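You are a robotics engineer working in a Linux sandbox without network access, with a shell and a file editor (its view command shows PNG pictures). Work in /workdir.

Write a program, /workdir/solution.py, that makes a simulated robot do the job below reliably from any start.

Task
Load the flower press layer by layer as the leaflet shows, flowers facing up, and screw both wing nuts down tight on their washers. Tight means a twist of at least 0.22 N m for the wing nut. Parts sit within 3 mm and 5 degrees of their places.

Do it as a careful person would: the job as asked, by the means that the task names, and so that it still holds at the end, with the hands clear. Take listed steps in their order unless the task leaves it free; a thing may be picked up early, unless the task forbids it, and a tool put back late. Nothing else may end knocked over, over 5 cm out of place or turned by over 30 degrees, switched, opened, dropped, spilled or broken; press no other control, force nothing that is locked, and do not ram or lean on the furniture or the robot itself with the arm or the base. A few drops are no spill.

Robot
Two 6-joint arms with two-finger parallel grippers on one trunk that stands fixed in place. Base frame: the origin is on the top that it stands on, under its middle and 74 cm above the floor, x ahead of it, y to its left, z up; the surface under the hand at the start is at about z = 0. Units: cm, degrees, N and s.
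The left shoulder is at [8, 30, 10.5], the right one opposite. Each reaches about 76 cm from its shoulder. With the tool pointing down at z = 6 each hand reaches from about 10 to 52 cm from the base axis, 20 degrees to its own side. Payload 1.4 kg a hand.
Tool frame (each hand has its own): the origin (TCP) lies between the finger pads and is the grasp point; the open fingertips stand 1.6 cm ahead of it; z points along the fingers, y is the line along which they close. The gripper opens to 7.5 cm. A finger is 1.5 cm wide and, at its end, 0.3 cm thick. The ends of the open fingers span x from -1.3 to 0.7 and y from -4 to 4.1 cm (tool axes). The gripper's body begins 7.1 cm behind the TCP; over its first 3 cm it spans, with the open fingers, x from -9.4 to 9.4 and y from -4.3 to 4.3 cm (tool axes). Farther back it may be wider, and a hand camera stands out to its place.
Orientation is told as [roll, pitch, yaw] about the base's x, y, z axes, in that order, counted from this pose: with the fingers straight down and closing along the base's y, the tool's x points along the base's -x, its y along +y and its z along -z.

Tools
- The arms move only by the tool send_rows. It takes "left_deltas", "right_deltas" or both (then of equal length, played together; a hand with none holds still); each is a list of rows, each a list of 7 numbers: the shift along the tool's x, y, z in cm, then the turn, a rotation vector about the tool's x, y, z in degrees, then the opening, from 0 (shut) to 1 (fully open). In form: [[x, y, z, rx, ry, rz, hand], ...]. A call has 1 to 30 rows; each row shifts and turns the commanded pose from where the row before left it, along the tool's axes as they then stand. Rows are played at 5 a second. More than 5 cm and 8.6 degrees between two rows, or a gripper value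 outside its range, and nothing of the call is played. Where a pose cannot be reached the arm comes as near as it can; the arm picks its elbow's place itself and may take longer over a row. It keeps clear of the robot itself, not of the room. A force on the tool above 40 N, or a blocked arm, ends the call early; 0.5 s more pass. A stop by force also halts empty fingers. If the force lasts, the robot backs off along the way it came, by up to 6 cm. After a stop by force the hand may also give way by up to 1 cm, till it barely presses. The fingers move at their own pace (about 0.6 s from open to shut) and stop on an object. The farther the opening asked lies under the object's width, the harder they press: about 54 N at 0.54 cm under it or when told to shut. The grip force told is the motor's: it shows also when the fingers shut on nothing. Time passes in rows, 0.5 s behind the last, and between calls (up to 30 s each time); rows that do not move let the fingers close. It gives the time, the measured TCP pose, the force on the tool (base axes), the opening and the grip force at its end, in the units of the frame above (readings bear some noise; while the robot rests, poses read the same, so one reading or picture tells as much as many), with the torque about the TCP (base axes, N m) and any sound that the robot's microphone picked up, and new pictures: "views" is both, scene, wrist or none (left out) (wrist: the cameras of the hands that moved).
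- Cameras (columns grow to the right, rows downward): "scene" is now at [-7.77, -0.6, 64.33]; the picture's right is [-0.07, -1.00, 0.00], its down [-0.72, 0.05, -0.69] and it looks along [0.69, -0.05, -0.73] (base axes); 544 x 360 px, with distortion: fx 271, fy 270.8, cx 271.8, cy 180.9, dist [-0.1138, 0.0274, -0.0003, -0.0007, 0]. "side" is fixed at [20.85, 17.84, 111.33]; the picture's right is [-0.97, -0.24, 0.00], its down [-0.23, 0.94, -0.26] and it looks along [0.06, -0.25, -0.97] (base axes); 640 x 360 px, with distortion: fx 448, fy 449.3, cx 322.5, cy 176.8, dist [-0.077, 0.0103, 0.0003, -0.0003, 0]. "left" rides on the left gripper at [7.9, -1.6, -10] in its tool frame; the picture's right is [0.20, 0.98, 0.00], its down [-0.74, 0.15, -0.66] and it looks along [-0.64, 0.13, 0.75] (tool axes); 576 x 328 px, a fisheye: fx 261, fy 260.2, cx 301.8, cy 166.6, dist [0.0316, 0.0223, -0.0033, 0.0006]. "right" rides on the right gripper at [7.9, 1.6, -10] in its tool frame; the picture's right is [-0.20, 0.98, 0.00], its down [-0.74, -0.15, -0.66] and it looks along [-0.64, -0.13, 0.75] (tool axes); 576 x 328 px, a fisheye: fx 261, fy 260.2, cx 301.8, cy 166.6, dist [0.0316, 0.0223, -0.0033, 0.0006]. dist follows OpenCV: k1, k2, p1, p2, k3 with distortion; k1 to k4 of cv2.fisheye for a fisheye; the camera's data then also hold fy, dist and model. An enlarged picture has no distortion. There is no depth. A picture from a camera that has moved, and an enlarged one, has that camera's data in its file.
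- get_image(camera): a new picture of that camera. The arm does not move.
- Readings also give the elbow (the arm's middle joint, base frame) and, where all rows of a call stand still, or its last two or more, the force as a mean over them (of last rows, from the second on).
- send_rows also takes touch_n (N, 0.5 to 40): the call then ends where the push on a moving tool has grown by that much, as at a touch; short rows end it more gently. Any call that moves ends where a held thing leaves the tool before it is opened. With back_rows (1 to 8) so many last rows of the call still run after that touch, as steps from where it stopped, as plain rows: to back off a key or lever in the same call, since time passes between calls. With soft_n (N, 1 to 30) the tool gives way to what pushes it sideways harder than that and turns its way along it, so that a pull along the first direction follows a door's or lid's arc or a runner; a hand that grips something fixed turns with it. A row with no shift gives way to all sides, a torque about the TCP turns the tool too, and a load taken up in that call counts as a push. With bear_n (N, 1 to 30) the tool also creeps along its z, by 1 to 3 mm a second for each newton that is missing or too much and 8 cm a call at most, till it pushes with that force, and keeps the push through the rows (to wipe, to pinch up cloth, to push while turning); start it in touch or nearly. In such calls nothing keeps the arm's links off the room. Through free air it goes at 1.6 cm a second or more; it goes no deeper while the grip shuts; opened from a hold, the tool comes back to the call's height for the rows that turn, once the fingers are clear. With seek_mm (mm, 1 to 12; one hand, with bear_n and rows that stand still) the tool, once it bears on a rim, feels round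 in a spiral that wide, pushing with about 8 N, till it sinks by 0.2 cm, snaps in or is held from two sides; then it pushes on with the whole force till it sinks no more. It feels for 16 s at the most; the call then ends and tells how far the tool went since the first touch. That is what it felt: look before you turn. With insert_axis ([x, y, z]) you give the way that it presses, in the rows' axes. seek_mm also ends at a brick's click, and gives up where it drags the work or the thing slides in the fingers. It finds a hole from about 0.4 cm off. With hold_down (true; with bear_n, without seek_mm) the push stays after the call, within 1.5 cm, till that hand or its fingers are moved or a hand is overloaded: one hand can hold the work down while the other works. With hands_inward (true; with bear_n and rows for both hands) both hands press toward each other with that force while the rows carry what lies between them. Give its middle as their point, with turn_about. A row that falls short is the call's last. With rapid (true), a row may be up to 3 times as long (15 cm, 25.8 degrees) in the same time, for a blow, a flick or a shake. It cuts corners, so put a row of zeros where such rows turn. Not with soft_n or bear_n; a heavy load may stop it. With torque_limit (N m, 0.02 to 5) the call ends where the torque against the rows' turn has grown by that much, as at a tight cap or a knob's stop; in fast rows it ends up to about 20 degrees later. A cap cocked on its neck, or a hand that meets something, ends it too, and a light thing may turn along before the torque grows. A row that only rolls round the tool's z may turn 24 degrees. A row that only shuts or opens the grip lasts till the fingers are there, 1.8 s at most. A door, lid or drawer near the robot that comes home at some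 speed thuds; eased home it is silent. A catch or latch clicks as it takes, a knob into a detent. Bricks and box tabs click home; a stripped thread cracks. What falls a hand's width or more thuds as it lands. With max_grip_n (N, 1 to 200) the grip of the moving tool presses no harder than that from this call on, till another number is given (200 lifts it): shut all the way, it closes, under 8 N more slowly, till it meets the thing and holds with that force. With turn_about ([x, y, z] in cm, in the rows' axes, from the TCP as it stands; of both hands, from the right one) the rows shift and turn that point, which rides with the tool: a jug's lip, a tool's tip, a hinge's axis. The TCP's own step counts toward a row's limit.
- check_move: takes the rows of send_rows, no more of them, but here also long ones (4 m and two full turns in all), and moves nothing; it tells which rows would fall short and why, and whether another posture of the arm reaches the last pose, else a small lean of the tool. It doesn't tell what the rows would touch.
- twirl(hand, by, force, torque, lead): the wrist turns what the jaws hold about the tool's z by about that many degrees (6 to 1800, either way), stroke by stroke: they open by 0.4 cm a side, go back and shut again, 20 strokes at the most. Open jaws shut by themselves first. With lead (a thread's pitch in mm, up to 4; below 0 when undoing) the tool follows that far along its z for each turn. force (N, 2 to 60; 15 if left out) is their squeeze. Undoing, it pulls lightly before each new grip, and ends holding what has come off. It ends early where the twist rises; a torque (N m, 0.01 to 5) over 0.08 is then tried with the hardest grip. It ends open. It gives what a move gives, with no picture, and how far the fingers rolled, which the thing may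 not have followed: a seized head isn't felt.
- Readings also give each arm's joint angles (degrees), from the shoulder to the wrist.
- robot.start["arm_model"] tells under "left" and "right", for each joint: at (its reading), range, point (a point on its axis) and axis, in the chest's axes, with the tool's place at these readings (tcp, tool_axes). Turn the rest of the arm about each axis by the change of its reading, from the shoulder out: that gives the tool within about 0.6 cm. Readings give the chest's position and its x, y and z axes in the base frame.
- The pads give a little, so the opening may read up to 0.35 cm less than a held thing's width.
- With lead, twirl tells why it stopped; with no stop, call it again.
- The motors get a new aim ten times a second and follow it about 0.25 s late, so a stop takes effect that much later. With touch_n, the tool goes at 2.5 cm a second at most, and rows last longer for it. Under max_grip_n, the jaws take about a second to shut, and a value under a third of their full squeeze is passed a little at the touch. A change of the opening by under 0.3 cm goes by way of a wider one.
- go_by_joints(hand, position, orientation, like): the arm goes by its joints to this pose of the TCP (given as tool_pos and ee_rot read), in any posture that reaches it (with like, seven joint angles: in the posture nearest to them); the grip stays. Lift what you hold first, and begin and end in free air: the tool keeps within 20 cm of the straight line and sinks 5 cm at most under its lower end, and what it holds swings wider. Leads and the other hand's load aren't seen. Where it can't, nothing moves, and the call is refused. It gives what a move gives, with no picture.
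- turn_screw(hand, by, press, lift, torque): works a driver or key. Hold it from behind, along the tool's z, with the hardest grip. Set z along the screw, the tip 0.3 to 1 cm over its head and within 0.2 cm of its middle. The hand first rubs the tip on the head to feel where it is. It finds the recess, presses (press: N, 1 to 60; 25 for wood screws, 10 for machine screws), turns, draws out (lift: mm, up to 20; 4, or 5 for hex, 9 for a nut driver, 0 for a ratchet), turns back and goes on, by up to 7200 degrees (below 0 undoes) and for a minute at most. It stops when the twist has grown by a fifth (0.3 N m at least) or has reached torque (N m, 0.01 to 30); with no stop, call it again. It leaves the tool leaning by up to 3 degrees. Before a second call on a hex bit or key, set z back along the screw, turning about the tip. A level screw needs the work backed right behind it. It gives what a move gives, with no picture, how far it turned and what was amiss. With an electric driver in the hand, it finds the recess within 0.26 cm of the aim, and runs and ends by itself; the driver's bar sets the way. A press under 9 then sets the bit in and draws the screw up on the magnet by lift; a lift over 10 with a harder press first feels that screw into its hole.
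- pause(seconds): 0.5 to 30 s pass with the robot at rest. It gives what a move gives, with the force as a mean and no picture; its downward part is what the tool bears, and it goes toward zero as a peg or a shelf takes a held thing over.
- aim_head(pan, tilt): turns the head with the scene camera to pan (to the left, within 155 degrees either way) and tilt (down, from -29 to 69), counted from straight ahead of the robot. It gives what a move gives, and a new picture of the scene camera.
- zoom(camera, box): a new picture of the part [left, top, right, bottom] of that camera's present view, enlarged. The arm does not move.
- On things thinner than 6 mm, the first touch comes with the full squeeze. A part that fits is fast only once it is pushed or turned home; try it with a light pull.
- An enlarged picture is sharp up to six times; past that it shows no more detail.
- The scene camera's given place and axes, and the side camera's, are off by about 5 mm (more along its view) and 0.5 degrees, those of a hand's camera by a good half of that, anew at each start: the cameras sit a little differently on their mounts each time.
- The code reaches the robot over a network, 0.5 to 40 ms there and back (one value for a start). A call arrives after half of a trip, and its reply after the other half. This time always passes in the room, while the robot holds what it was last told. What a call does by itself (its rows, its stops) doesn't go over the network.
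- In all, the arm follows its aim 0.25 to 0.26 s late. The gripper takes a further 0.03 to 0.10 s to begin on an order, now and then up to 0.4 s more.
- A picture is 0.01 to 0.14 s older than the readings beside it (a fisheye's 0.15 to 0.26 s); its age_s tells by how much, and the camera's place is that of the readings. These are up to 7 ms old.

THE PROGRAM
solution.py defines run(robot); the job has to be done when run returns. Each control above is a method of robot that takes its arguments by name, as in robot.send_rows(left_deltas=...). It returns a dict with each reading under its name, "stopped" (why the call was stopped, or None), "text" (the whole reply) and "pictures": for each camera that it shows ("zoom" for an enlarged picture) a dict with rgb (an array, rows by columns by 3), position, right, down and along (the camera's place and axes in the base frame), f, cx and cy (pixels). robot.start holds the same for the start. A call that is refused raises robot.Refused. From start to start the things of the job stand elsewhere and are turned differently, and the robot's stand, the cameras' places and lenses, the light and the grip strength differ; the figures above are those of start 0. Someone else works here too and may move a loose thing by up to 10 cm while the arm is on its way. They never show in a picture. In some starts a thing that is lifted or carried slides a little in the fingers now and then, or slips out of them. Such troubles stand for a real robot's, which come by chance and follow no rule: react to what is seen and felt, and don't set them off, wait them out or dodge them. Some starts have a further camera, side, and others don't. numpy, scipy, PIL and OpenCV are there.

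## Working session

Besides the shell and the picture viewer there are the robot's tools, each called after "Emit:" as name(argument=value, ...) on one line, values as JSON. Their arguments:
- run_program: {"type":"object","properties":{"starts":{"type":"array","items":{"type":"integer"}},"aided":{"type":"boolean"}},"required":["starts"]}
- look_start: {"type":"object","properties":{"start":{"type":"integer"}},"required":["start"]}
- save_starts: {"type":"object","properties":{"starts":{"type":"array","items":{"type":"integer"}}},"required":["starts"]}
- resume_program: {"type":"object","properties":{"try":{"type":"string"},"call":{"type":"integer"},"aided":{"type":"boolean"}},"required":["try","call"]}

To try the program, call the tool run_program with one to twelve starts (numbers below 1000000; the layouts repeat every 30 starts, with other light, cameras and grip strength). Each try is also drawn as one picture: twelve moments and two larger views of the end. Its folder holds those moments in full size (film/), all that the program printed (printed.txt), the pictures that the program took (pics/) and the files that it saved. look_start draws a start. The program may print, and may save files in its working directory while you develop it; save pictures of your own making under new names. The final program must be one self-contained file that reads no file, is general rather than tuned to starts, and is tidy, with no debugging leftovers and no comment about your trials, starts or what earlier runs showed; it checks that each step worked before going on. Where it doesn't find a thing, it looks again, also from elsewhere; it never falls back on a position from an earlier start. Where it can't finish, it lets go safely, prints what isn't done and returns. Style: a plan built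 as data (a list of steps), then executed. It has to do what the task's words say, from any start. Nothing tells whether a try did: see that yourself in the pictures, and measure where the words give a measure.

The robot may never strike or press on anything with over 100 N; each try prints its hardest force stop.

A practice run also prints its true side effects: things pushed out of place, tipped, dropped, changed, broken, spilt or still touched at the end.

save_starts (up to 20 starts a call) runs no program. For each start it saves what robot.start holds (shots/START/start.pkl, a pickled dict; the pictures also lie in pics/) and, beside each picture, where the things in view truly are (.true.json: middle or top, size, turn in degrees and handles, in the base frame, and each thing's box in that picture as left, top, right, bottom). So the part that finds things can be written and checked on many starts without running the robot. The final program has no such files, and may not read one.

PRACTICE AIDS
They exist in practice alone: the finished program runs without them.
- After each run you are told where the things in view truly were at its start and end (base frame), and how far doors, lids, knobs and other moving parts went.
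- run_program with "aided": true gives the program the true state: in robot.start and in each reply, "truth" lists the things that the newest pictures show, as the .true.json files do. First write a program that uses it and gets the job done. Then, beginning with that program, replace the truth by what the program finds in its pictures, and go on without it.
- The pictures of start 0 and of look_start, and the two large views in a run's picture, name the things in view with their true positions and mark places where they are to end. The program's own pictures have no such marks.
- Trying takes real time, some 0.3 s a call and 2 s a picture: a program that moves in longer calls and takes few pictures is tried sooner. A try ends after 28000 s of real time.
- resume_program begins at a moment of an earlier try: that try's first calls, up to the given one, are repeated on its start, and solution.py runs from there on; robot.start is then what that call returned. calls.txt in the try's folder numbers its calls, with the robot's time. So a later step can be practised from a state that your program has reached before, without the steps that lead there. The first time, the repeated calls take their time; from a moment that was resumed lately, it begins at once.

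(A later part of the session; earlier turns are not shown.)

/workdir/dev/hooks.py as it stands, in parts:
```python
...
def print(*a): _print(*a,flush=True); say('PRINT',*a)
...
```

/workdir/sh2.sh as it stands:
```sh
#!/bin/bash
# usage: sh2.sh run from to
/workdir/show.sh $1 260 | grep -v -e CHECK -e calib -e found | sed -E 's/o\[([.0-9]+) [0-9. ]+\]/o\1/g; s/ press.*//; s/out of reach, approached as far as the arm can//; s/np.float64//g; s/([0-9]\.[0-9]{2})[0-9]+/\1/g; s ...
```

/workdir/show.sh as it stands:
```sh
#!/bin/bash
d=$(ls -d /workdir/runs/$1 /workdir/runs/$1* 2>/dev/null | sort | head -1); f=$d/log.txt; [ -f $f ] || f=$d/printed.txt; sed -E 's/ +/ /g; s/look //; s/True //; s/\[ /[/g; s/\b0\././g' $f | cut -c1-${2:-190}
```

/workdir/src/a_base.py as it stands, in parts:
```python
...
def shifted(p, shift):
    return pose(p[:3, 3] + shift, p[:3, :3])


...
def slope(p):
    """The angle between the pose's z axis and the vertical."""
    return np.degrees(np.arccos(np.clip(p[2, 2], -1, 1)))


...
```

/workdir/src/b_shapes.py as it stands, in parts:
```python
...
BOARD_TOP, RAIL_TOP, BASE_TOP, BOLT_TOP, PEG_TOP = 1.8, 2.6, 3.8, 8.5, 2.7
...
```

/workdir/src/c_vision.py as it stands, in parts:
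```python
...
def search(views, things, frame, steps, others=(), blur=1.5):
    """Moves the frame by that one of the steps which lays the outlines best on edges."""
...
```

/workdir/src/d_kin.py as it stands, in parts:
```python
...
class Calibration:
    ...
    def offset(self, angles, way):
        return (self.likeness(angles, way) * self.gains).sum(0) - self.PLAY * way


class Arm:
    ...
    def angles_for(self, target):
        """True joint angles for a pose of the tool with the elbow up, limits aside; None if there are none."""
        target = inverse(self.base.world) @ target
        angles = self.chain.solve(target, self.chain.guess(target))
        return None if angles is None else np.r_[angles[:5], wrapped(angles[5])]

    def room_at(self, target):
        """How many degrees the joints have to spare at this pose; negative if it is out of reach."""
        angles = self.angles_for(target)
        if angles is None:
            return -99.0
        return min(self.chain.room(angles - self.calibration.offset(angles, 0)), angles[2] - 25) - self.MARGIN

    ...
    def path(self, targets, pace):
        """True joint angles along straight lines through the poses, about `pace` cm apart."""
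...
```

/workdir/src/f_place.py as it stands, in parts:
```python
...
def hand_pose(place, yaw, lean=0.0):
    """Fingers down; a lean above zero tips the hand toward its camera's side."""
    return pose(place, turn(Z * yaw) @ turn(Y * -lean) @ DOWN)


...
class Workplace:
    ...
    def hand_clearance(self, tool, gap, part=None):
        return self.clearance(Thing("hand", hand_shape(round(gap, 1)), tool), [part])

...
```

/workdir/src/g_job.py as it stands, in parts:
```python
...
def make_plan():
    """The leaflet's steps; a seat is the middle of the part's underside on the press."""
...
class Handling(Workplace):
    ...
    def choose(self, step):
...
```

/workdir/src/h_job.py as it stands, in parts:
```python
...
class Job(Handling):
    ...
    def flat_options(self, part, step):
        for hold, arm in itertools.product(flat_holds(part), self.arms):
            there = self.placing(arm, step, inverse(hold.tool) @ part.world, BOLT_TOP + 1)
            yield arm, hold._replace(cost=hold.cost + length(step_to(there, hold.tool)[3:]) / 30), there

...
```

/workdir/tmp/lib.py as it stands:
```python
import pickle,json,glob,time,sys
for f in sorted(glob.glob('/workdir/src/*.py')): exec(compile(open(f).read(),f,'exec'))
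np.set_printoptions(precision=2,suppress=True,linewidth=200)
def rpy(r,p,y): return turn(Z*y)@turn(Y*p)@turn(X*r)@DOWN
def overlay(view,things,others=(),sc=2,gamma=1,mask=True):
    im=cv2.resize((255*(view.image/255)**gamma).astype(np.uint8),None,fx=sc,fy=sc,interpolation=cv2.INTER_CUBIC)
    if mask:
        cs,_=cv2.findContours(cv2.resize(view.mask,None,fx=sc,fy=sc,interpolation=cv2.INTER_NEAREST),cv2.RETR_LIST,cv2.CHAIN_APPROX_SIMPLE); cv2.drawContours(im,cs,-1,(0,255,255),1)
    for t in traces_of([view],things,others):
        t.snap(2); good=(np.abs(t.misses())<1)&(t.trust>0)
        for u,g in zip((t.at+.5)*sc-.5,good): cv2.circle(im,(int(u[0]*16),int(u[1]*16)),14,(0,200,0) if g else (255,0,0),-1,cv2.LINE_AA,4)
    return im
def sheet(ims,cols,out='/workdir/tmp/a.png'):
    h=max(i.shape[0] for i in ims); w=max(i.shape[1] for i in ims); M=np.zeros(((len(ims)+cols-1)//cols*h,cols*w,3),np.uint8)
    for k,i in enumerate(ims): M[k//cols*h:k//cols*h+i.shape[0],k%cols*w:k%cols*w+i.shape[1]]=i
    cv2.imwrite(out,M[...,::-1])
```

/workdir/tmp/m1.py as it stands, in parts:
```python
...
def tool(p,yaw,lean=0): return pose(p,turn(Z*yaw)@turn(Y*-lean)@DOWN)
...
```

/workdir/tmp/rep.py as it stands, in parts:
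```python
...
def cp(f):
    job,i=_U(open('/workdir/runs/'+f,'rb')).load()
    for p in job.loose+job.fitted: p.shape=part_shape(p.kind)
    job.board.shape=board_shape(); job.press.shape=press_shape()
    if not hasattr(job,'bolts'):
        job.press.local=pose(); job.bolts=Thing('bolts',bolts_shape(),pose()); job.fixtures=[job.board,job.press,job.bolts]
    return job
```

```bash
cd /workdir/tmp && grep -E "^\[(199|202|203|223|228|232|238|244|245|246|261|265|269)\]" ../runs/033_start41/log.txt | grep -E "look|found" | sed -E 's/.*(part \[[^]]*\]).*(err .*)/\1 \2/' | cut -c1-250; python3 - <<'E'
import cv2,numpy as np,glob
d='/workdir/runs/033_start41/'
fs=[d+'o0238_wash.jpg',d+'o0269_wash.jpg']+sorted(glob.glob(d+'o024*find.jpg'))[:1]
ims=[cv2.imread(f) for f in fs]
ims=[cv2.resize(i,(1500,int(i.shape[0]*1500/i.shape[1])),interpolation=cv2.INTER_AREA) for i in ims]
cv2.imwrite('/workdir/tmp/v.jpg',np.vstack(ims))
E
cat > h1.py <<'E'
exec(open('/workdir/tmp/rep.py').read())
job=cp('033_start48/cp247.pkl'); step=job.remaining[0]; p=job.choose(step); print(p.place,slope(p.world),[ (q.kind,q.place) for q in job.loose])
for arm,h,there in list(job.flat_options(p,step))[::13]:
    raised=shifted(h.tool,0.3*Z)
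    print(arm.side,round(h.cost,1),h.tool[:3,3],round(arm.room_at(h.tool)),round(arm.room_at(there)),[round(job.hand_clearance(t,g,p),2) for t in (raised,h.tool) for g in (h.width+1.8,h.width)])
E
python3 h1.py
```

```text
part [0.03 0.06 6.1 ] err [-0.07 -0.04  0.  ] press [-0.01  0.    0.01]
part [-0.17  7.49  9.73] err [ 0.02 -0.01  0.08] press [-0.02  0.    0.05]
part [-0.02  7.34  8.9 ] err [-0.02  0.04  0.05] press [-0.02 -0.01  0.04]
part [0.07 7.33 7.9 ] err [-0.03  0.03  0.05] press [ 0.01  0.06 -0.03]
part [-0.1   7.38  7.59] err [-0.2   0.08  0.24] press [-0.01  0.04  0.03]
[245] found p1.0 p0.03 p0.01 p0.0 p0.01 m0.87 m0.89 wash[-10.99  -3.02   2.7 ]0 nut[-22.6   11.72   1.06]109 nut[-16.86  -9.24   1.81]1
part [-0.26  7.32  9.69] err [-0.16  0.02  0.14] press [-0.01  0.01  0.04]
part [0.07 7.26 8.8 ] err [-0.23  0.06  0.15] press [-0.01  0.01  0.04]
part [-0.03  7.31  9.  ] err [-0.23  0.01  0.15] press [-0.01 -0.01  0.04]
[-10.97   2.99   2.7 ] 0.0 [('washer', array([-10.99,  -3.01,   2.7 ])), ('washer', array([-10.97,   2.99,   2.7 ])), ('nut', array([-19.06,   5.06,   1.8 ])), ('nut', array([-24.96, -10.44,   0.01]))]
left 5.0 [-10.97   2.99   3.9 ] 10 -1 [np.float64(0.85), np.float64(0.54), np.float64(0.55), np.float64(0.54)]
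right 3.0 [-10.97   2.99   3.9 ] -49 -7 [np.float64(0.85), np.float64(0.52), np.float64(0.55), np.float64(0.52)]
left 5.9 [-10.97   2.99   4.05] 16 -1 [np.float64(1.0), np.float64(0.52), np.float64(0.7), np.float64(0.52)]
right 1.9 [-10.97   2.99   4.05] -13 -8 [np.float64(1.0), np.float64(0.52), np.float64(0.7), np.float64(0.52)]
left 5.6 [-10.97   2.99   4.33] 14 -2 [np.float64(1.28), np.float64(0.53), np.float64(0.98), np.float64(0.53)]
right 3.6 [-10.97   2.99   4.33] 24 -9 [np.float64(1.28), np.float64(0.55), np.float64(0.98), np.float64(0.55)]
left 0.5 [-10.97   2.99   3.9 ] 20 -1 [np.float64(0.85), np.float64(0.53), np.float64(0.55), np.float64(0.53)]
right 3.5 [-10.97   2.99   3.9 ] 21 -7 [np.float64(0.85), np.float64(0.52), np.float64(0.55), np.float64(0.52)]
left 2.4 [-10.97   2.99   4.05] -24 -1 [np.float64(1.0), np.float64(0.51), np.float64(0.7), np.float64(0.51)]
right 6.4 [-10.97   2.99   4.05] 24 -8 [np.float64(1.0), np.float64(0.53), np.float64(0.7), np.float64(0.53)]
left 6.1 [-10.97   2.99   4.33] -38 -2 [np.float64(1.28), np.float64(0.54), np.float64(0.98), np.float64(0.54)]
right 7.1 [-10.97   2.99   4.33] 1 -9 [np.float64(1.28), np.float64(0.54), np.float64(0.98), np.float64(0.54)]
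```

View /workdir/tmp/v.jpg

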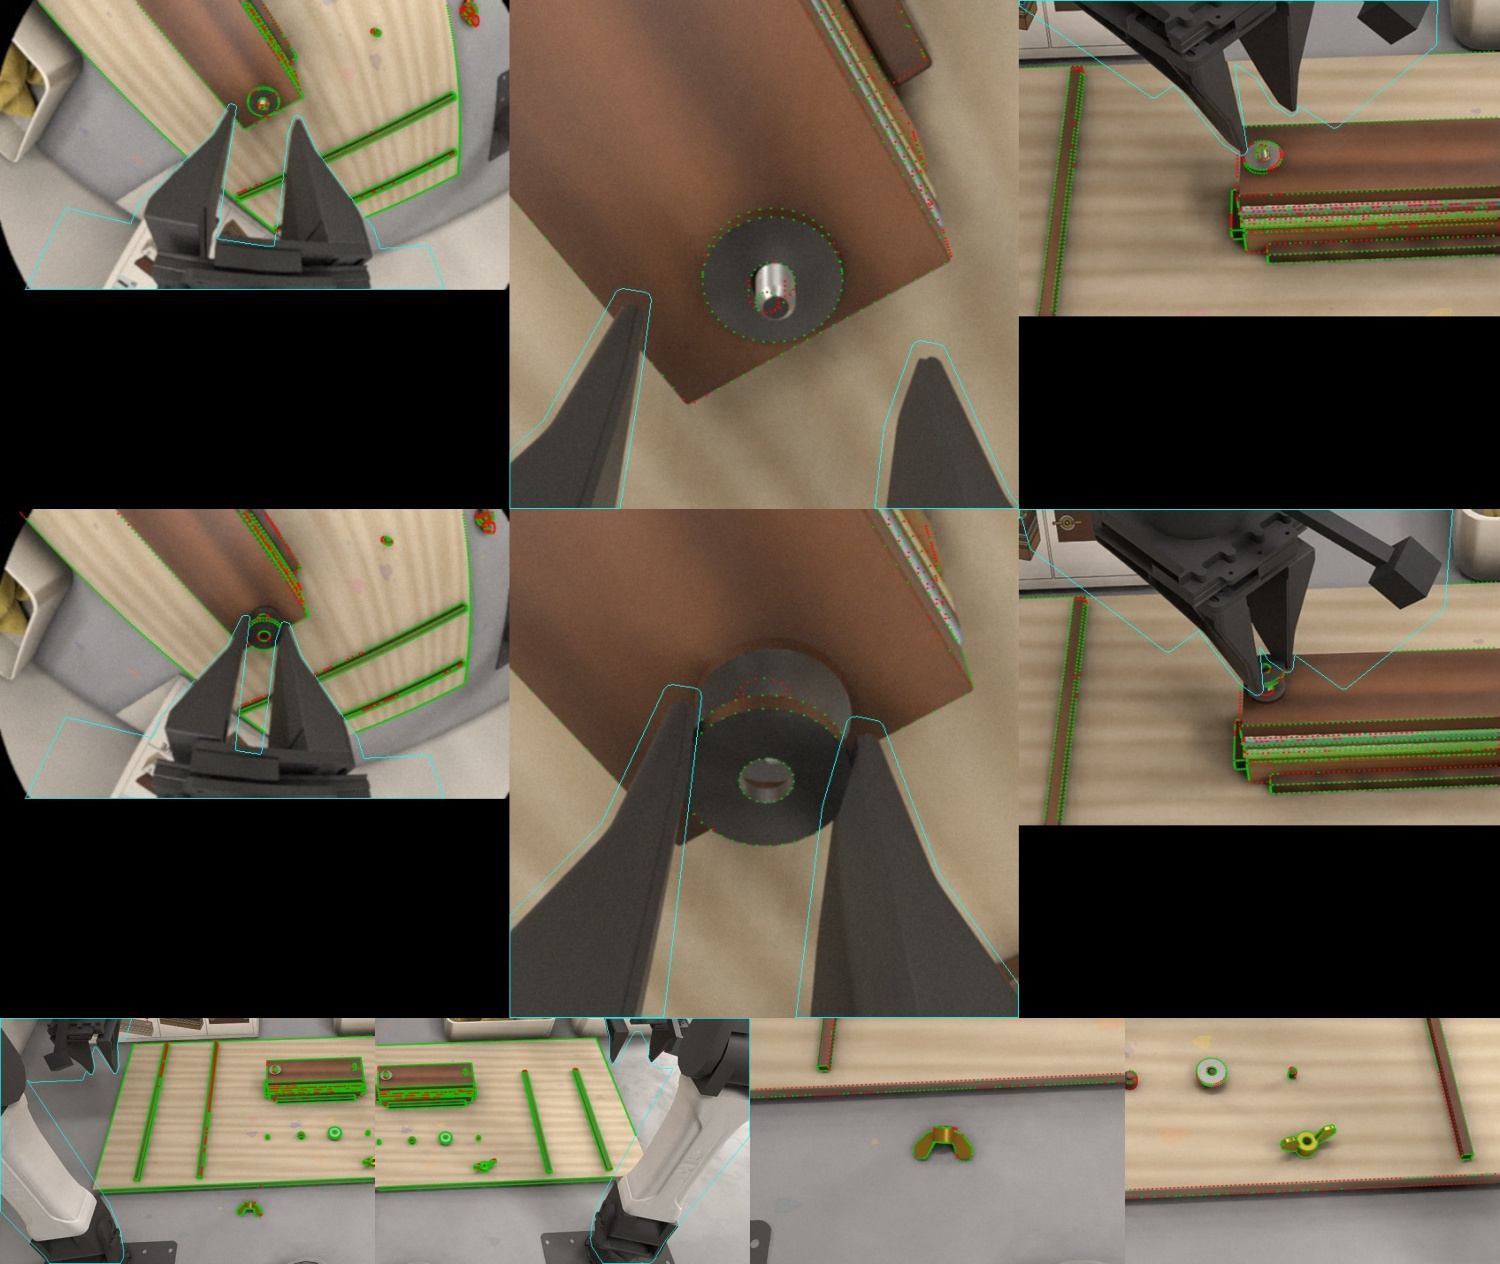

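```bash
cd /workdir/tmp && cat > h2.py <<'E'
exec(open('/workdir/tmp/rep.py').read())
import os
for d in sorted(glob.glob('/workdir/runs/033*')):
    r=os.path.basename(d); n=max(int(os.path.basename(f)[2:-4]) for f in glob.glob(d+'/cp*.pkl')); job=cp(f'{r}/cp{n}.pkl'); out=[]
    for arm,step in zip(job.arms,make_plan()[9:11]):
        for z in (BOLT_TOP+2.2,BOLT_TOP+2.7):
            t=hand_pose([0,step.seat[1],z],45*arm.sign); a=arm.angles_for(t); o=arm.calibration.offset(a,0)
        out.append(f'{arm.side[0]} {a.round()} off {o.round(1)} room {arm.room_at(t):.1f}')
    print(r[9:],*out)
print(arm.chain.limits.T)
E
python3 h2.py; cd ..; python3 - <<'E'
import re,glob,collections,numpy as np
np.set_printoptions(precision=2,suppress=True,linewidth=200)
num=lambda s:np.array([float(x) for x in s.split()])
att=collections.defaultdict(list); fin=collections.defaultdict(list); er=collections.defaultdict(list)
for f in sorted(glob.glob('runs/029*/log.txt')+glob.glob('runs/033*/log.txt')):
    L=open(f).read().split('\n'); held=False; n=0; prev=''
    for l in L:
        if ' STEP ' in l: kind=l.split('STEP ')[1].split(' clock')[0]; held=False; rel=False
        if 'grip (0,' in l and '200' not in l: held=True; n=0; rel=False
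        m=re.search(r'look .* part \[([^]]*)\] tilt (\S+) bolt \[([^]]*)\] err \[([^]]*)\]',l)
        if m and held and ' mv ' in prev: n+=1
        if m and held and abs(num(m[3])[1]-0.5)<0.4: er[kind].append(num(m[4]))
        if m and not held and rel and 'lay' in kind: fin[kind].append(num(m[4])); rel=False
        if re.search(r'grip \((np.float64\()?[1-9]',l) and held: held=False; rel=True; att[kind].append(n)
        prev=l
for k in att:
    print(k,dict(sorted(collections.Counter(att[k]).items())),'err in hand',np.mean(er[k],0),np.std(er[k],0),*(['final z err',np.percentile(np.array(fin[k])[:,2],[0,10,50,90,100])] if fin[k] else []))
E
```

```text
lay card {1: 41, 2: 1, 3: 1} err in hand [-0.03 -0.03 -0.01] [0.03 0.03 0.04] final z err [-0.1  -0.07 -0.03 -0.    0.04]
lay yellow sheet {0: 1, 1: 22} err in hand [-0.05 -0.04  0.02] [0.04 0.03 0.03] final z err [-0.07 -0.06 -0.04  0.01  0.04]
lay blotter {0: 3, 1: 39, 2: 2} err in hand [-0.06 -0.04  0.01] [0.03 0.03 0.04] final z err [-0.12 -0.1  -0.07 -0.03 -0.01]
lay blue sheet {1: 19, 2: 2} err in hand [-0.06 -0.04  0.01] [0.03 0.03 0.03] final z err [-0.18 -0.09 -0.06 -0.03  0.  ]
lay plate {1: 19} err in hand [-0.05 -0.03 -0.  ] [0.04 0.03 0.05] final z err [-0.03 -0.02  0.    0.01  0.04]
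lay washer {1: 28, 2: 6, 3: 1, 4: 1, 5: 1} err in hand [-0.04 -0.01  0.04] [0.09 0.07 0.1 ] final z err [-0.13 -0.05 -0.01  0.04  0.24]
screw_on nut {0: 19, 1: 29, 2: 3} err in hand [-0.01 -0.04  0.03] [0.06 0.04 0.05]Traceback (most recent call last):
  File "/workdir/tmp/h2.py", line 7, in <module>
    t=hand_pose([0,step.seat[1],z],45*arm.sign); a=arm.angles_for(t); o=arm.calibration.offset(a,0)
                                                                        ~~~~~~~~~~~~~~~~~~~~~~^^^^^
  File "/workdir/src/d_kin.py", line 81, in offset
    return (self.likeness(angles, way) * self.gains).sum(0) - self.PLAY * way
            ~~~~~~~~~~~~~^^^^^^^^^^^^^
  File "/workdir/src/d_kin.py", line 69, in likeness
    apart = ((angles - self.angles) * [1, 1, 1, 1, 1, 0.4]) ** 2
              ~~~~~~~^~~~~~~~~~~~~
TypeError: unsupported operand type(s) for -: 'NoneType' and 'float'
```

```bash
cd /workdir/tmp && sed -i 's/a=arm.angles_for(t); o=/a=arm.nearest_angles(t); o=/' h2.py && sed -i 's/^    for arm,step in zip(job.arms,make_plan()\[9:11\]):/    for arm,step in zip(job.arms,make_plan()[9:11]):\n        if r[9:] in ("0","19") and arm.side=="left" and 0: continue/' h2.py && python3 h2.py 2>&1 | tail -16; cd ..; ./sh2.sh 033_start0 | awk '/STEP lay washer/{n++} n>=1' | grep -E "grasp|STEP|rest" | cut -c1-140
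```

```text
0 l [ 44.  43.  48.  82.  90. 102.] off [ 2.1 -0.2  0.3 -2.7  2.8 -0.3] room -99.0 r [10. 18. 86. 75. 90. 54.] off [-1.2 -1.7  1.8 -2.4 -1.7 -5.4] room 7.6
14 l [33. 29. 71. 80. 90. 78.] off [ 0.7 -4.1  6.  -2.9  1.   2.5] room 2.5 r [27. 23. 79. 77. 90. 72.] off [ 2.7 -2.7  3.5 -2.1  1.3  0.7] room 6.1
19 l [ 44.  44.  48.  83.  90. 101.] off [ 2.   1.  -1.7 -1.5  2.3  1.7] room -99.0 r [ 9. 18. 87. 75. 90. 55.] off [-1.5  0.4 -0.6  0.9 -1.1 -5.2] room 11.2
25 l [42. 29. 70. 80. 90. 87.] off [-2.7  1.  -0.5  3.5 -0.3 -0.2] room 8.8 r [22. 11. 96. 74. 90. 67.] off [ 0.8  2.4 -2.6  2.   1.3  0.8] room 14.0
41 l [33. 32. 67. 81. 90. 78.] off [ 0.5 -1.1  1.6 -0.4  0.7 -0.9] room 3.7 r [26. 24. 78. 78. 90. 71.] off [-0.3  1.5 -1.2  2.7  0.5  0.8] room 10.3
43 l [33. 37. 59. 84. 90. 78.] off [ 0.5  2.2 -3.8  0.2  0.3  2.2] room 1.4 r [24. 26. 75. 79. 90. 70.] off [-0.9  1.3 -2.   1.   1.8 -0.8] room 7.9
48 l [33. 28. 73. 78. 90. 80.] off [ 0.6 -8.2 10.2 -7.2 -1.7  4.2] room -1.9 r [27. 24. 78. 78. 90. 71.] off [ 1.4 -0.4  0.4  0.6  0.2 -2.5] room 8.3
50 l [34. 32. 66. 82. 90. 79.] off [-0.6  3.5 -4.5  5.3  0.7  2.6] room 9.1 r [25. 25. 78. 78. 90. 70.] off [ 0.7 -1.8  2.3 -1.8  1.5  1.6] room 5.9
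52 l [33. 34. 63. 83. 90. 78.] off [-0.2  4.6 -7.   4.8  1.6  0.4] room 7.4 r [25. 26. 76. 78. 90. 70.] off [ 0.9 -2.7  3.2 -4.6  1.7 -0. ] room 2.4
57 l [33. 32. 67. 81. 90. 79.] off [-1.   3.2 -3.9  5.5  1.3 -0.7] room 9.6 r [26. 25. 77. 78. 90. 71.] off [ 0.   2.5 -3.1  3.8  1.1 -0.7] room 11.5
59 l [33. 32. 67. 81. 90. 78.] off [ 1.  -3.5  5.2 -4.3  0.6  3. ] room -0.4 r [26. 24. 78. 78. 90. 72.] off [ 0.1  0.9 -0.9  1.8  0.2 -0.4] room 9.6
7 l [32. 33. 65. 82. 90. 77.] off [-1.7  3.8 -5.2  5.1  1.6  0.7] room 8.5 r [26. 26. 75. 79. 90. 71.] off [ 1.   1.7 -2.5  1.1  1.2 -0.1] room 7.8
[[-148.  -88.    2.  -88.    2. -118.]
 [ 173.  118.  175.   88.  178.  118.]]
[229] STEP lay washer clock 365.7 419.5
[230] grasp r [-10.94 2.98 3.9] lean 0 j[34. 7. 117. 56. 90. 79.] w 2.19 gap 3.99 askew .0 t 759
[261] STEP lay washer clock 365.7 463.8
[262] grasp r [-10.99 -3.03 3.9] lean 0 j[23. 1. 123. 55. 90. 68.] w 2.19 gap 3.99 askew .0 t 857
[294] STEP screw_on nut clock 365.7 505.9
[297] grasp r [-12.28 12.36 4.07] lean 0 j[53. 28. 89. 63. 90. 17.] w 3.94 gap 4.84 askew 1.73 t 944
[415] STEP screw_on nut clock 365.7 783.7
[419] grasp r [-14.58 -7.34 4.06] lean 0 j[39. -10. 133. 57. 90. -61.] w 3.94 gap 5.74 askew .79 t 1713
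[532] STEP tighten nut clock 365.7 1059.9
[558] STEP tighten nut clock 365.7 1096.1
```

```bash
cd /workdir && python3 - <<'E'
import re,glob,collections,numpy as np
np.set_printoptions(precision=2,suppress=True,linewidth=200)
num=lambda s:np.array([float(x) for x in s.split()])
for f in sorted(glob.glob('runs/029*/log.txt')+glob.glob('runs/033*/log.txt')):
    if 'start41' in f: continue
    L=open(f).read().split('\n'); held=False; prev=''; lastlook=None; seq=[]
    for l in L:
        if ' STEP ' in l: kind=l.split('STEP ')[1].split(' clock')[0]; held=False
        if 'grip (0,' in l and '200' not in l: held=True; seq=[]
        m=re.search(r'look (.) .* part \[([^]]*)\] tilt (\S+) bolt \[([^]]*)\] err \[([^]]*)\]',l)
        if m and held and ' mv ' in prev and abs(num(m[4])[1])<1.3:
            tr=lambda k:(num(k[2])-num(k[5]))*[1,1,0]-[0,np.sign(num(k[2])[1])*7.3,0]
            seq.append(f"pre {tr(lastlook)[:2]} -> {tr(m)[:2]} above {num(m[4])[1]:.2f} ez {num(m[5])[2]:.2f}")
        if m: lastlook=m
        if re.search(r'grip \((np.float64\()?[1-9]',l) and held:
            held=False
            if len(seq)>1 and kind in('lay washer','screw_on nut'): print(f[5:-8],kind[-6:],lastlook[1],' || '.join(seq[:3]))
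        prev=l
E
./sh2.sh 033_start19 | awk '/STEP screw_on/{n++} n>=2' | cut -c1-165 | head -32
```

```text
029_start12 washer l pre [0.1 0. ] -> [ 0.4 -0.1] above 0.04 ez 0.09 || pre [ 0.  -0.1] -> [0.1 0. ] above -0.60 ez -0.05
029_start12 on nut l pre [0.1 0. ] -> [ 0.21 -0.11] above 0.01 ez -0.02 || pre [-0.01  0.01] -> [-0.09  0.1 ] above -0.15 ez 0.02
029_start12 on nut r pre [0.1  0.01] -> [ 0.21 -0.19] above -0.00 ez -0.03 || pre [ 0.09 -0.01] -> [-0.01 -0.1 ] above -0.22 ez -0.04
029_start14 on nut r pre [0.2 0.2] -> [0.21 0.21] above 0.01 ez -0.01 || pre [0.  0.1] -> [-0.01  0.  ] above -0.22 ez -0.04
029_start24 washer l pre [-0.1  0. ] -> [0.  0.1] above -0.16 ez 0.09 || pre [-0.1  0. ] -> [0. 0.] above -0.21 ez 0.14
029_start3 washer l pre [0.2 0. ] -> [0.2 0. ] above 0.15 ez 0.20 || pre [0.1 0. ] -> [0.21 0.  ] above -0.38 ez 0.17
029_start7 washer l pre [ 0.1 -0.1] -> [ 0.1 -0.1] above 0.19 ez 0.24 || pre [0. 0.] -> [0. 0.] above -0.73 ez 0.02
033_start19 washer r pre [ 0.  -0.1] -> [0.1  0.11] above -0.01 ez 0.14 || pre [-0.09  0.2 ] -> [-0.2  0.1] above -0.08 ez -0.13 || pre [0.1 0.1] -> [0. 0.] above -0.75 ez -0.10
033_start52 washer r pre [0.  0.2] -> [-0.1  0.2] above -0.03 ez -0.08 || pre [0.  0.1] -> [0.   0.11] above -0.51 ez 0.04
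033_start57 washer r pre [-0.1  0.1] -> [-0.19  0.1 ] above -0.14 ez -0.19 || pre [0.  0.1] -> [0.01 0.1 ] above -0.47 ez -0.22
[644] STEP screw_on nut clock 602.2 1185.2
   (barred x1)
[649] grasp r [-20.74 -5.05 3.] lean 36 j[3. -42. 161. 43. 59. 32.] w 3.94 gap 4.84 askew 56.47 t 2481
[653] r nut o.86 m0.86 tool [-.02 -.18 -.03 .19 -.41 .04] part [-20.96 -3.88 .61] tilt 61.62 bolt err [-.01 .03 -.08]
   (barred x1)
[658] r nut o.89 m0.8 tool [.02 .01 -.03 -.05 -.06 -.22] part [-20.98 -3.86 .7] tilt 61.88 bolt err [-.04 .04 .01]
[659] grasp r [-20.62 -4.9 2.84] lean 27 j[8. -30. 155. 46. 64. 40.] w 3.94 gap 4.84 askew 48.47 t 2504
[664] r nut o.9 m0.87 tool [.01 -.02 -.16 -.27 .5 -.05] part [-20.95 -3.84 .63] tilt 62.06 bolt err [. .07 -.07]
   (barred x1)
[666] grasp r [-20.71 -4.95 2.98] lean 35 j[4. -43. 161. 43. 60. 35.] w 3.94 gap 4.84 askew 55.07 t 2517
[671] r nut o.89 m0.82 tool [-.09 .05 -.02 .08 -.1 -.18] part [-21.01 -3.83 .67] tilt 61.9 bolt err [-.07 .07 -.02]
[672] grasp r [-20.71 -4.86 2.82] lean 28 j[10. -37. 157. 45. 66. 43.] w 3.94 gap 4.84 askew 52.97 t 2529
[675] r nut o.9 m0.85 tool [-.02 .01 -.08 .07 .05 -.05] part [-20.95 -3.83 .6] tilt 61.62 bolt err [-.01 .07 -.09]
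   (barred x1)
[677] grasp r [-20.72 -4.93 2.96] lean 34 j[5. -43. 161. 43. 61. 36.] w 3.94 gap 4.84 askew 54.89 t 2538
[680] r nut o.89 m0.74 tool [.01 .05 .06 .08 -.35 -.23] part [-20.99 -3.81 .68] tilt 61.86 bolt err [-.05 .08 -.01]
[681] grasp r [-20.68 -4.83 2.81] lean 27 j[10. -37. 157. 45. 67. 44.] w 3.94 gap 4.84 askew 53.11 t 2544
[684] r nut o.9 m0.87 tool [-.03 -.05 -.05 -.08 .34 .13] part [-20.95 -3.84 .6] tilt 61.69 bolt err [-. .06 -.09]
   (barred x1)
[686] grasp r [-20.71 -4.94 2.95] lean 34 j[6. -43. 161. 43. 61. 36.] w 3.94 gap 4.84 askew 55.08 t 2552
[689] r nut o.86 m0.85 tool [. .03 -.05 .06 -.4 -.17] part [-20.98 -3.84 .61] tilt 61.59 bolt err [-.03 .06 -.08]
   (barred x1)
[691] mv r [-20.64 -4.96 3.03] -26 F [.1 .3 3.4] T -.08 gap 4.85
[692] grip (0, 30) .0 39.1
[692] PRINT screw_on nut: the nut is no longer held as it was
[693] grip ((5.44),) 5.47 .1
   (barred x4)
[704] PRINT screw_on nut: the nut cannot be taken where it lies
   (barred x2)
[712] PRINT screw_on nut: the nut cannot be taken where it lies
   (barred x4)
[722] PRINT screw_on nut: the nut cannot be taken where it lies
```

```bash
cd /workdir; ls; wc -l src/*.py; cat build.sh; cat src/g_job.py
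```

```text
build.sh
dev
pics
runs
sh2.sh
shots
show.sh
solution.py
src
src_bak1
src_bak2
src_bak3
src_bak4
start0
tmp
  114 src/a_base.py
  189 src/b_shapes.py
  201 src/c_vision.py
  308 src/d_kin.py
  231 src/e_find.py
  264 src/f_place.py
  221 src/g_job.py
  358 src/h_job.py
 1886 total
#!/bin/bash
# build.sh full [run call]
cd /workdir && cat src/*.py dev/hooks.py dev/$1.py > solution.py
if [ -n "$2" ]; then echo "RESUME=('$2',$3)" >> solution.py; else echo "RESUME=None" >> solution.py; fi
python3 -c "import ast;ast.parse(open('solution.py').read())"

# ---------------------------------------------------------------- handling things

Step = collections.namedtuple("Step", "action kind seat")
Hold = collections.namedtuple("Hold", "cost tool width")
Grasp = collections.namedtuple("Grasp", "arm tool width gap")
SMALL = ("washer", "nut")


def make_plan():
    """The leaflet's steps; a seat is the middle of the part's underside on the press."""
    plan, z = [], BASE_TOP
    for kind in ("card", "yellow sheet", "blotter", "card", "blue sheet", "blotter", "plate"):
        plan.append(Step("lay", kind, (0, 0, z)))
        z += THICKNESS[kind] - 0.01
    plan += [Step("lay", "washer", (0, y, z)) for y in (BOLT_Y, -BOLT_Y)]
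    z += THICKNESS["washer"]
    plan += [Step(action, "nut", (0, y, z)) for action in ("screw_on", "tighten") for y in (BOLT_Y, -BOLT_Y)]
    return plan


def holes_of(part):
    return carry(part.world, [[0, 0, 0]] if part.kind in SMALL else [[0, -BOLT_Y, 0], [0, BOLT_Y, 0]])


def apart(one, other):
    """How unlike two poses are, ten degrees counting as a centimetre."""
    return length(step_to(one, other) * [1, 1, 1, 0.1, 0.1, 0.1])


class Handling(Workplace):
    """Moves the hands about, finds parts, picks them up and puts them down."""

    def __init__(self, robot, wanted):
        super().__init__(robot)
        self.wanted, self.grasp, self.failed = wanted, None, []

    # ---- getting about

    def route(self, arm, target):
        here = arm.tool.local
        step = step_to(target, here)
        if length(step[:2]) < 2.5 and length(step[3:]) < 12:
            return [target]
        return [at_height(p, max(TRAVEL_Z, p[2, 3])) for p in (here, target)] + [target]

    def make_way(self, arm, target):
        """Parks the other arm, unless the target lies far out at this arm's own side."""
        for other in self.arms:
            if other is not arm and length(other.tool.place - self.parking(other)[:3, 3]) > 3 and target[1, 3] * arm.sign < 34:
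                self.park(other)

    def travel(self, arm, target):
        if not arm.in_step:
            if arm.tool.place[2] < TRAVEL_Z - 1:
                arm.move(at_height(arm.tool.local, TRAVEL_Z))
            arm.regain_step()
        self.make_way(arm, target)
        arm.move(*self.route(arm, target), pace=2.5)
        self.check_hold(arm)
        if not arm.in_step:
            raise Trouble(f"the {arm.side} arm did not get through")

    def may_travel(self, arm, target, margin):
        self.make_way(arm, target)
        return arm.may_go(self.route(arm, target), margin)

    def parking(self, arm):
        """A pose out at the arm's own side, clear of the head's view of the board."""
        x, y, _ = carry(self.base.local, [35, 30 * arm.sign, 0])
        return hand_pose([min(x, -2), arm.sign * max(arm.sign * y, 36), TRAVEL_Z], 0)

    def park(self, arm):
        if length(arm.tool.place - self.parking(arm)[:3, 3]) > 1.5:
            self.travel(arm, self.parking(arm))

    def check_hold(self, arm):
        part = self.held_by(arm)
        if part and (arm.lost_hold or abs(arm.gap + 0.1 - self.grasp.width) > 0.7):
            raise Trouble(f"the {part.kind} is no longer held as it was")

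    def go(self, arm, target, within=0.1):
        if length(step_to(target, arm.tool.local) * [1, 1, 0.5, 0.1, 0.1, 0.1]) > 1:
            self.travel(arm, shifted(target, 1.5 * Z))
        arm.approach(target, within)
        self.check_hold(arm)
        if not arm.in_step:
            self.travel(arm, shifted(target, 1.5 * Z))
            arm.approach(target, within)

    # ---- looking around

    def prepare(self):
        self.spot_board()
        for arm in self.arms:
            arm.find_mount()
        for aside in (0, 12, -12):
            for arm in self.arms:
                self.park(arm)
            self.aim_head([-6, aside, BOARD_TOP])
            self.spot_board()
            views = self.overview()
            if self.locate_head(views) > 0.6:
                self.find_parts([self.balanced(view) for view in views], self.wanted)
                return
        raise Trouble("the press was not found")

    def calibrate(self, arm):
        """Lets a hand that has not worked yet see where it truly is."""
        for x, y, lean in ((-4, 18, 20), (-7, 14, 10), (-2, 24, 25), (-8, 20, 0)):
            if len(arm.calibration.angles) == 0:
                self.travel(arm, hand_pose([x, y * arm.sign, TRAVEL_Z], -90 * arm.sign, lean))
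                self.locate_hand(arm)
        if len(arm.calibration.angles) == 0:
            raise Trouble(f"the {arm.side} hand's camera does not recognise the board")

    def survey(self, kind):
        """Looks for the loose parts anew with the head and, while none of this kind shows, with the hands."""
        for arm in self.arms:
            self.park(arm)
        self.loose, views = [], self.overview()
        marks = [self.bolts, ([self.press] + self.stack)[-1]]
        if max(fit(views, marks, {self.head: [0] * 6}, self.things, (2,)).values())[0] < 0.25:
            raise Trouble("the press does not stand in its guides")
        self.find_parts(views, self.wanted)
        for (x, y), arm in itertools.product(((-14, 8), (-14, 26), (2, 26), (2, 8), (-22, 14)), self.arms):
            target = hand_pose([x, y * arm.sign, TRAVEL_Z + 2], -70 * arm.sign, -10)
            if not any(part.kind == kind for part in self.loose) and arm.room_at(target) > -10:
                self.calibrate(arm)
                self.travel(arm, target)
                self.find_parts([self.locate_hand(arm)], self.wanted)

    def choose(self, step):
        if sum(part.kind == step.kind for part in self.loose) < self.wanted.count(step.kind):
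            self.survey(step.kind)
        parts = [part for part in self.loose if part.kind == step.kind]
        if not parts:
            raise Trouble(f"no {step.kind} was found")
        rival = np.multiply(step.seat, [1, -1, 1])
        return min(parts, key=lambda part: 1.1 * length(part.place - step.seat) - length(part.place - rival) - 0.1 * part.place[2])

    # ---- picking up and putting down

    def best_grasp(self, part, options, so_far):
        """Of (arm, hold, pose it must also reach), the cheapest that is in reach and leaves the fingers room."""
        queue, barred = [], []
        for arm, (cost, tool, width), there in options:
            change = min(apart(tool, so_far.tool), 4) if so_far and so_far.arm is arm else 4
            wrists = np.array([carry(p, [0, 0, -16]) for p in (tool, there)])
            cramped = max(0, 15 - carry(inverse(self.base.local), wrists[0])[0])
            stretched = max(0, length(wrists - arm.shoulder).max() - 44)
            cost += change + 0.05 * length(tool[:2, 3] - arm.shoulder[:2]) + 0.8 * cramped + (stretched / 3) ** 2
            cost += sum(3 * np.exp(-apart(tool, old.tool) / 3) for old in self.failed if old.arm is arm)
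            heapq.heappush(queue, (cost, len(queue), 0.3, arm, tool, width, there, change))
        while queue:
            cost, index, room, *option = heapq.heappop(queue)
            arm, tool, width, there, change = option
            if any(other is arm and apart(tool, old) < reach for other, old, reach in barred):
                continue
            if min(arm.room_at(tool), arm.room_at(there)) < 0.5:
                barred.append((arm, tool, 0.45))
                continue
            raised = shifted(tool, room * Z)
            gap = next((gap for gap in (width + 1.8, width + 0.9) if self.hand_clearance(raised, gap, part) > room + 0.02), None)
            if gap is None or self.hand_clearance(raised, width, part) < room:
                if room:
                    heapq.heappush(queue, (cost + 4, index, 0, *option))
            elif change < 0.3 or self.may_travel(arm, tool, 1.5 if change < 1.5 else 3.5):
                return Grasp(arm, tool, width, gap)
            else:
                barred.append((arm, tool, 0.9))
        raise Trouble(f"the {part.kind} cannot be taken where it lies")

    def pick(self, part, options, earlier=None):
        """Looks at a part from close by and takes it. options() gives the holds for it as it then lies."""
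        self.grasp, height = self.best_grasp(part, options(), None), 3.5
        for _ in range(8):
            arm = self.grasp.arm
            self.calibrate(arm)
            arm.opening = min(1.0, self.grasp.gap / 7.5)
            self.go(arm, shifted(self.grasp.tool, Z * height), 0.6 if height > 2 else 0.15)
            if not self.look_at(arm, part, False, earlier):
                raise Trouble(f"the {part.kind} is not where it was")
            self.grasp = self.best_grasp(part, options(), self.grasp)
            miss = apart(shifted(self.grasp.tool, Z * height), self.grasp.arm.tool.local)
            if height < 1 and miss < 0.8:
                break
            height = 0.9 if miss < 3 else 3.5
        else:
            raise Trouble(f"the hand does not get into place over the {part.kind}")
        _, tool, _, gap = self.grasp
        arm.opening = min(1.0, gap / 7.5)
        touching = self.hand_clearance(shifted(tool, -0.15 * Z), gap, part) < 0
        arm.move(shifted(tool, -0.3 * touching * Z), pace=0.5, free=False)
        if abs(arm.tool.place[2] - tool[2, 3]) > 0.15:
            arm.move(shifted(tool, -0.3 * touching * Z), free=False)
        arm.grip(0, 30 if part.kind in SMALL else 25)
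        part.attach(arm.tool)
        part.local = shifted(part.local, -Y * carry(part.local, part.shape.middle)[1])
        self.check_hold(arm)
        return arm

    def look_in_hand(self, arm, part):
        self.check_hold(arm)
        if not self.look_at(arm, part, True):
            raise Trouble(f"the {part.kind} cannot be made out in the hand")

    def let_go(self, arm, part):
        part.attach(None)
        arm.grip(max(arm.gap, self.grasp.width) + 1.5)

    def give_back(self, arm):
        """Puts what the hand holds down where it was taken, and lifts the empty hand clear."""
        part = self.held_by(arm)
        if part:
            self.loose.remove(part)
            if arm.gap > 0.15 and not arm.lost_hold:
                self.travel(arm, shifted(self.grasp.tool, 2 * Z))
                arm.move(shifted(self.grasp.tool, 0.2 * Z), pace=0.5, free=False)
            self.let_go(arm, part)
        self.travel(arm, at_height(arm.tool.local, max(TRAVEL_Z, arm.tool.place[2])))
```

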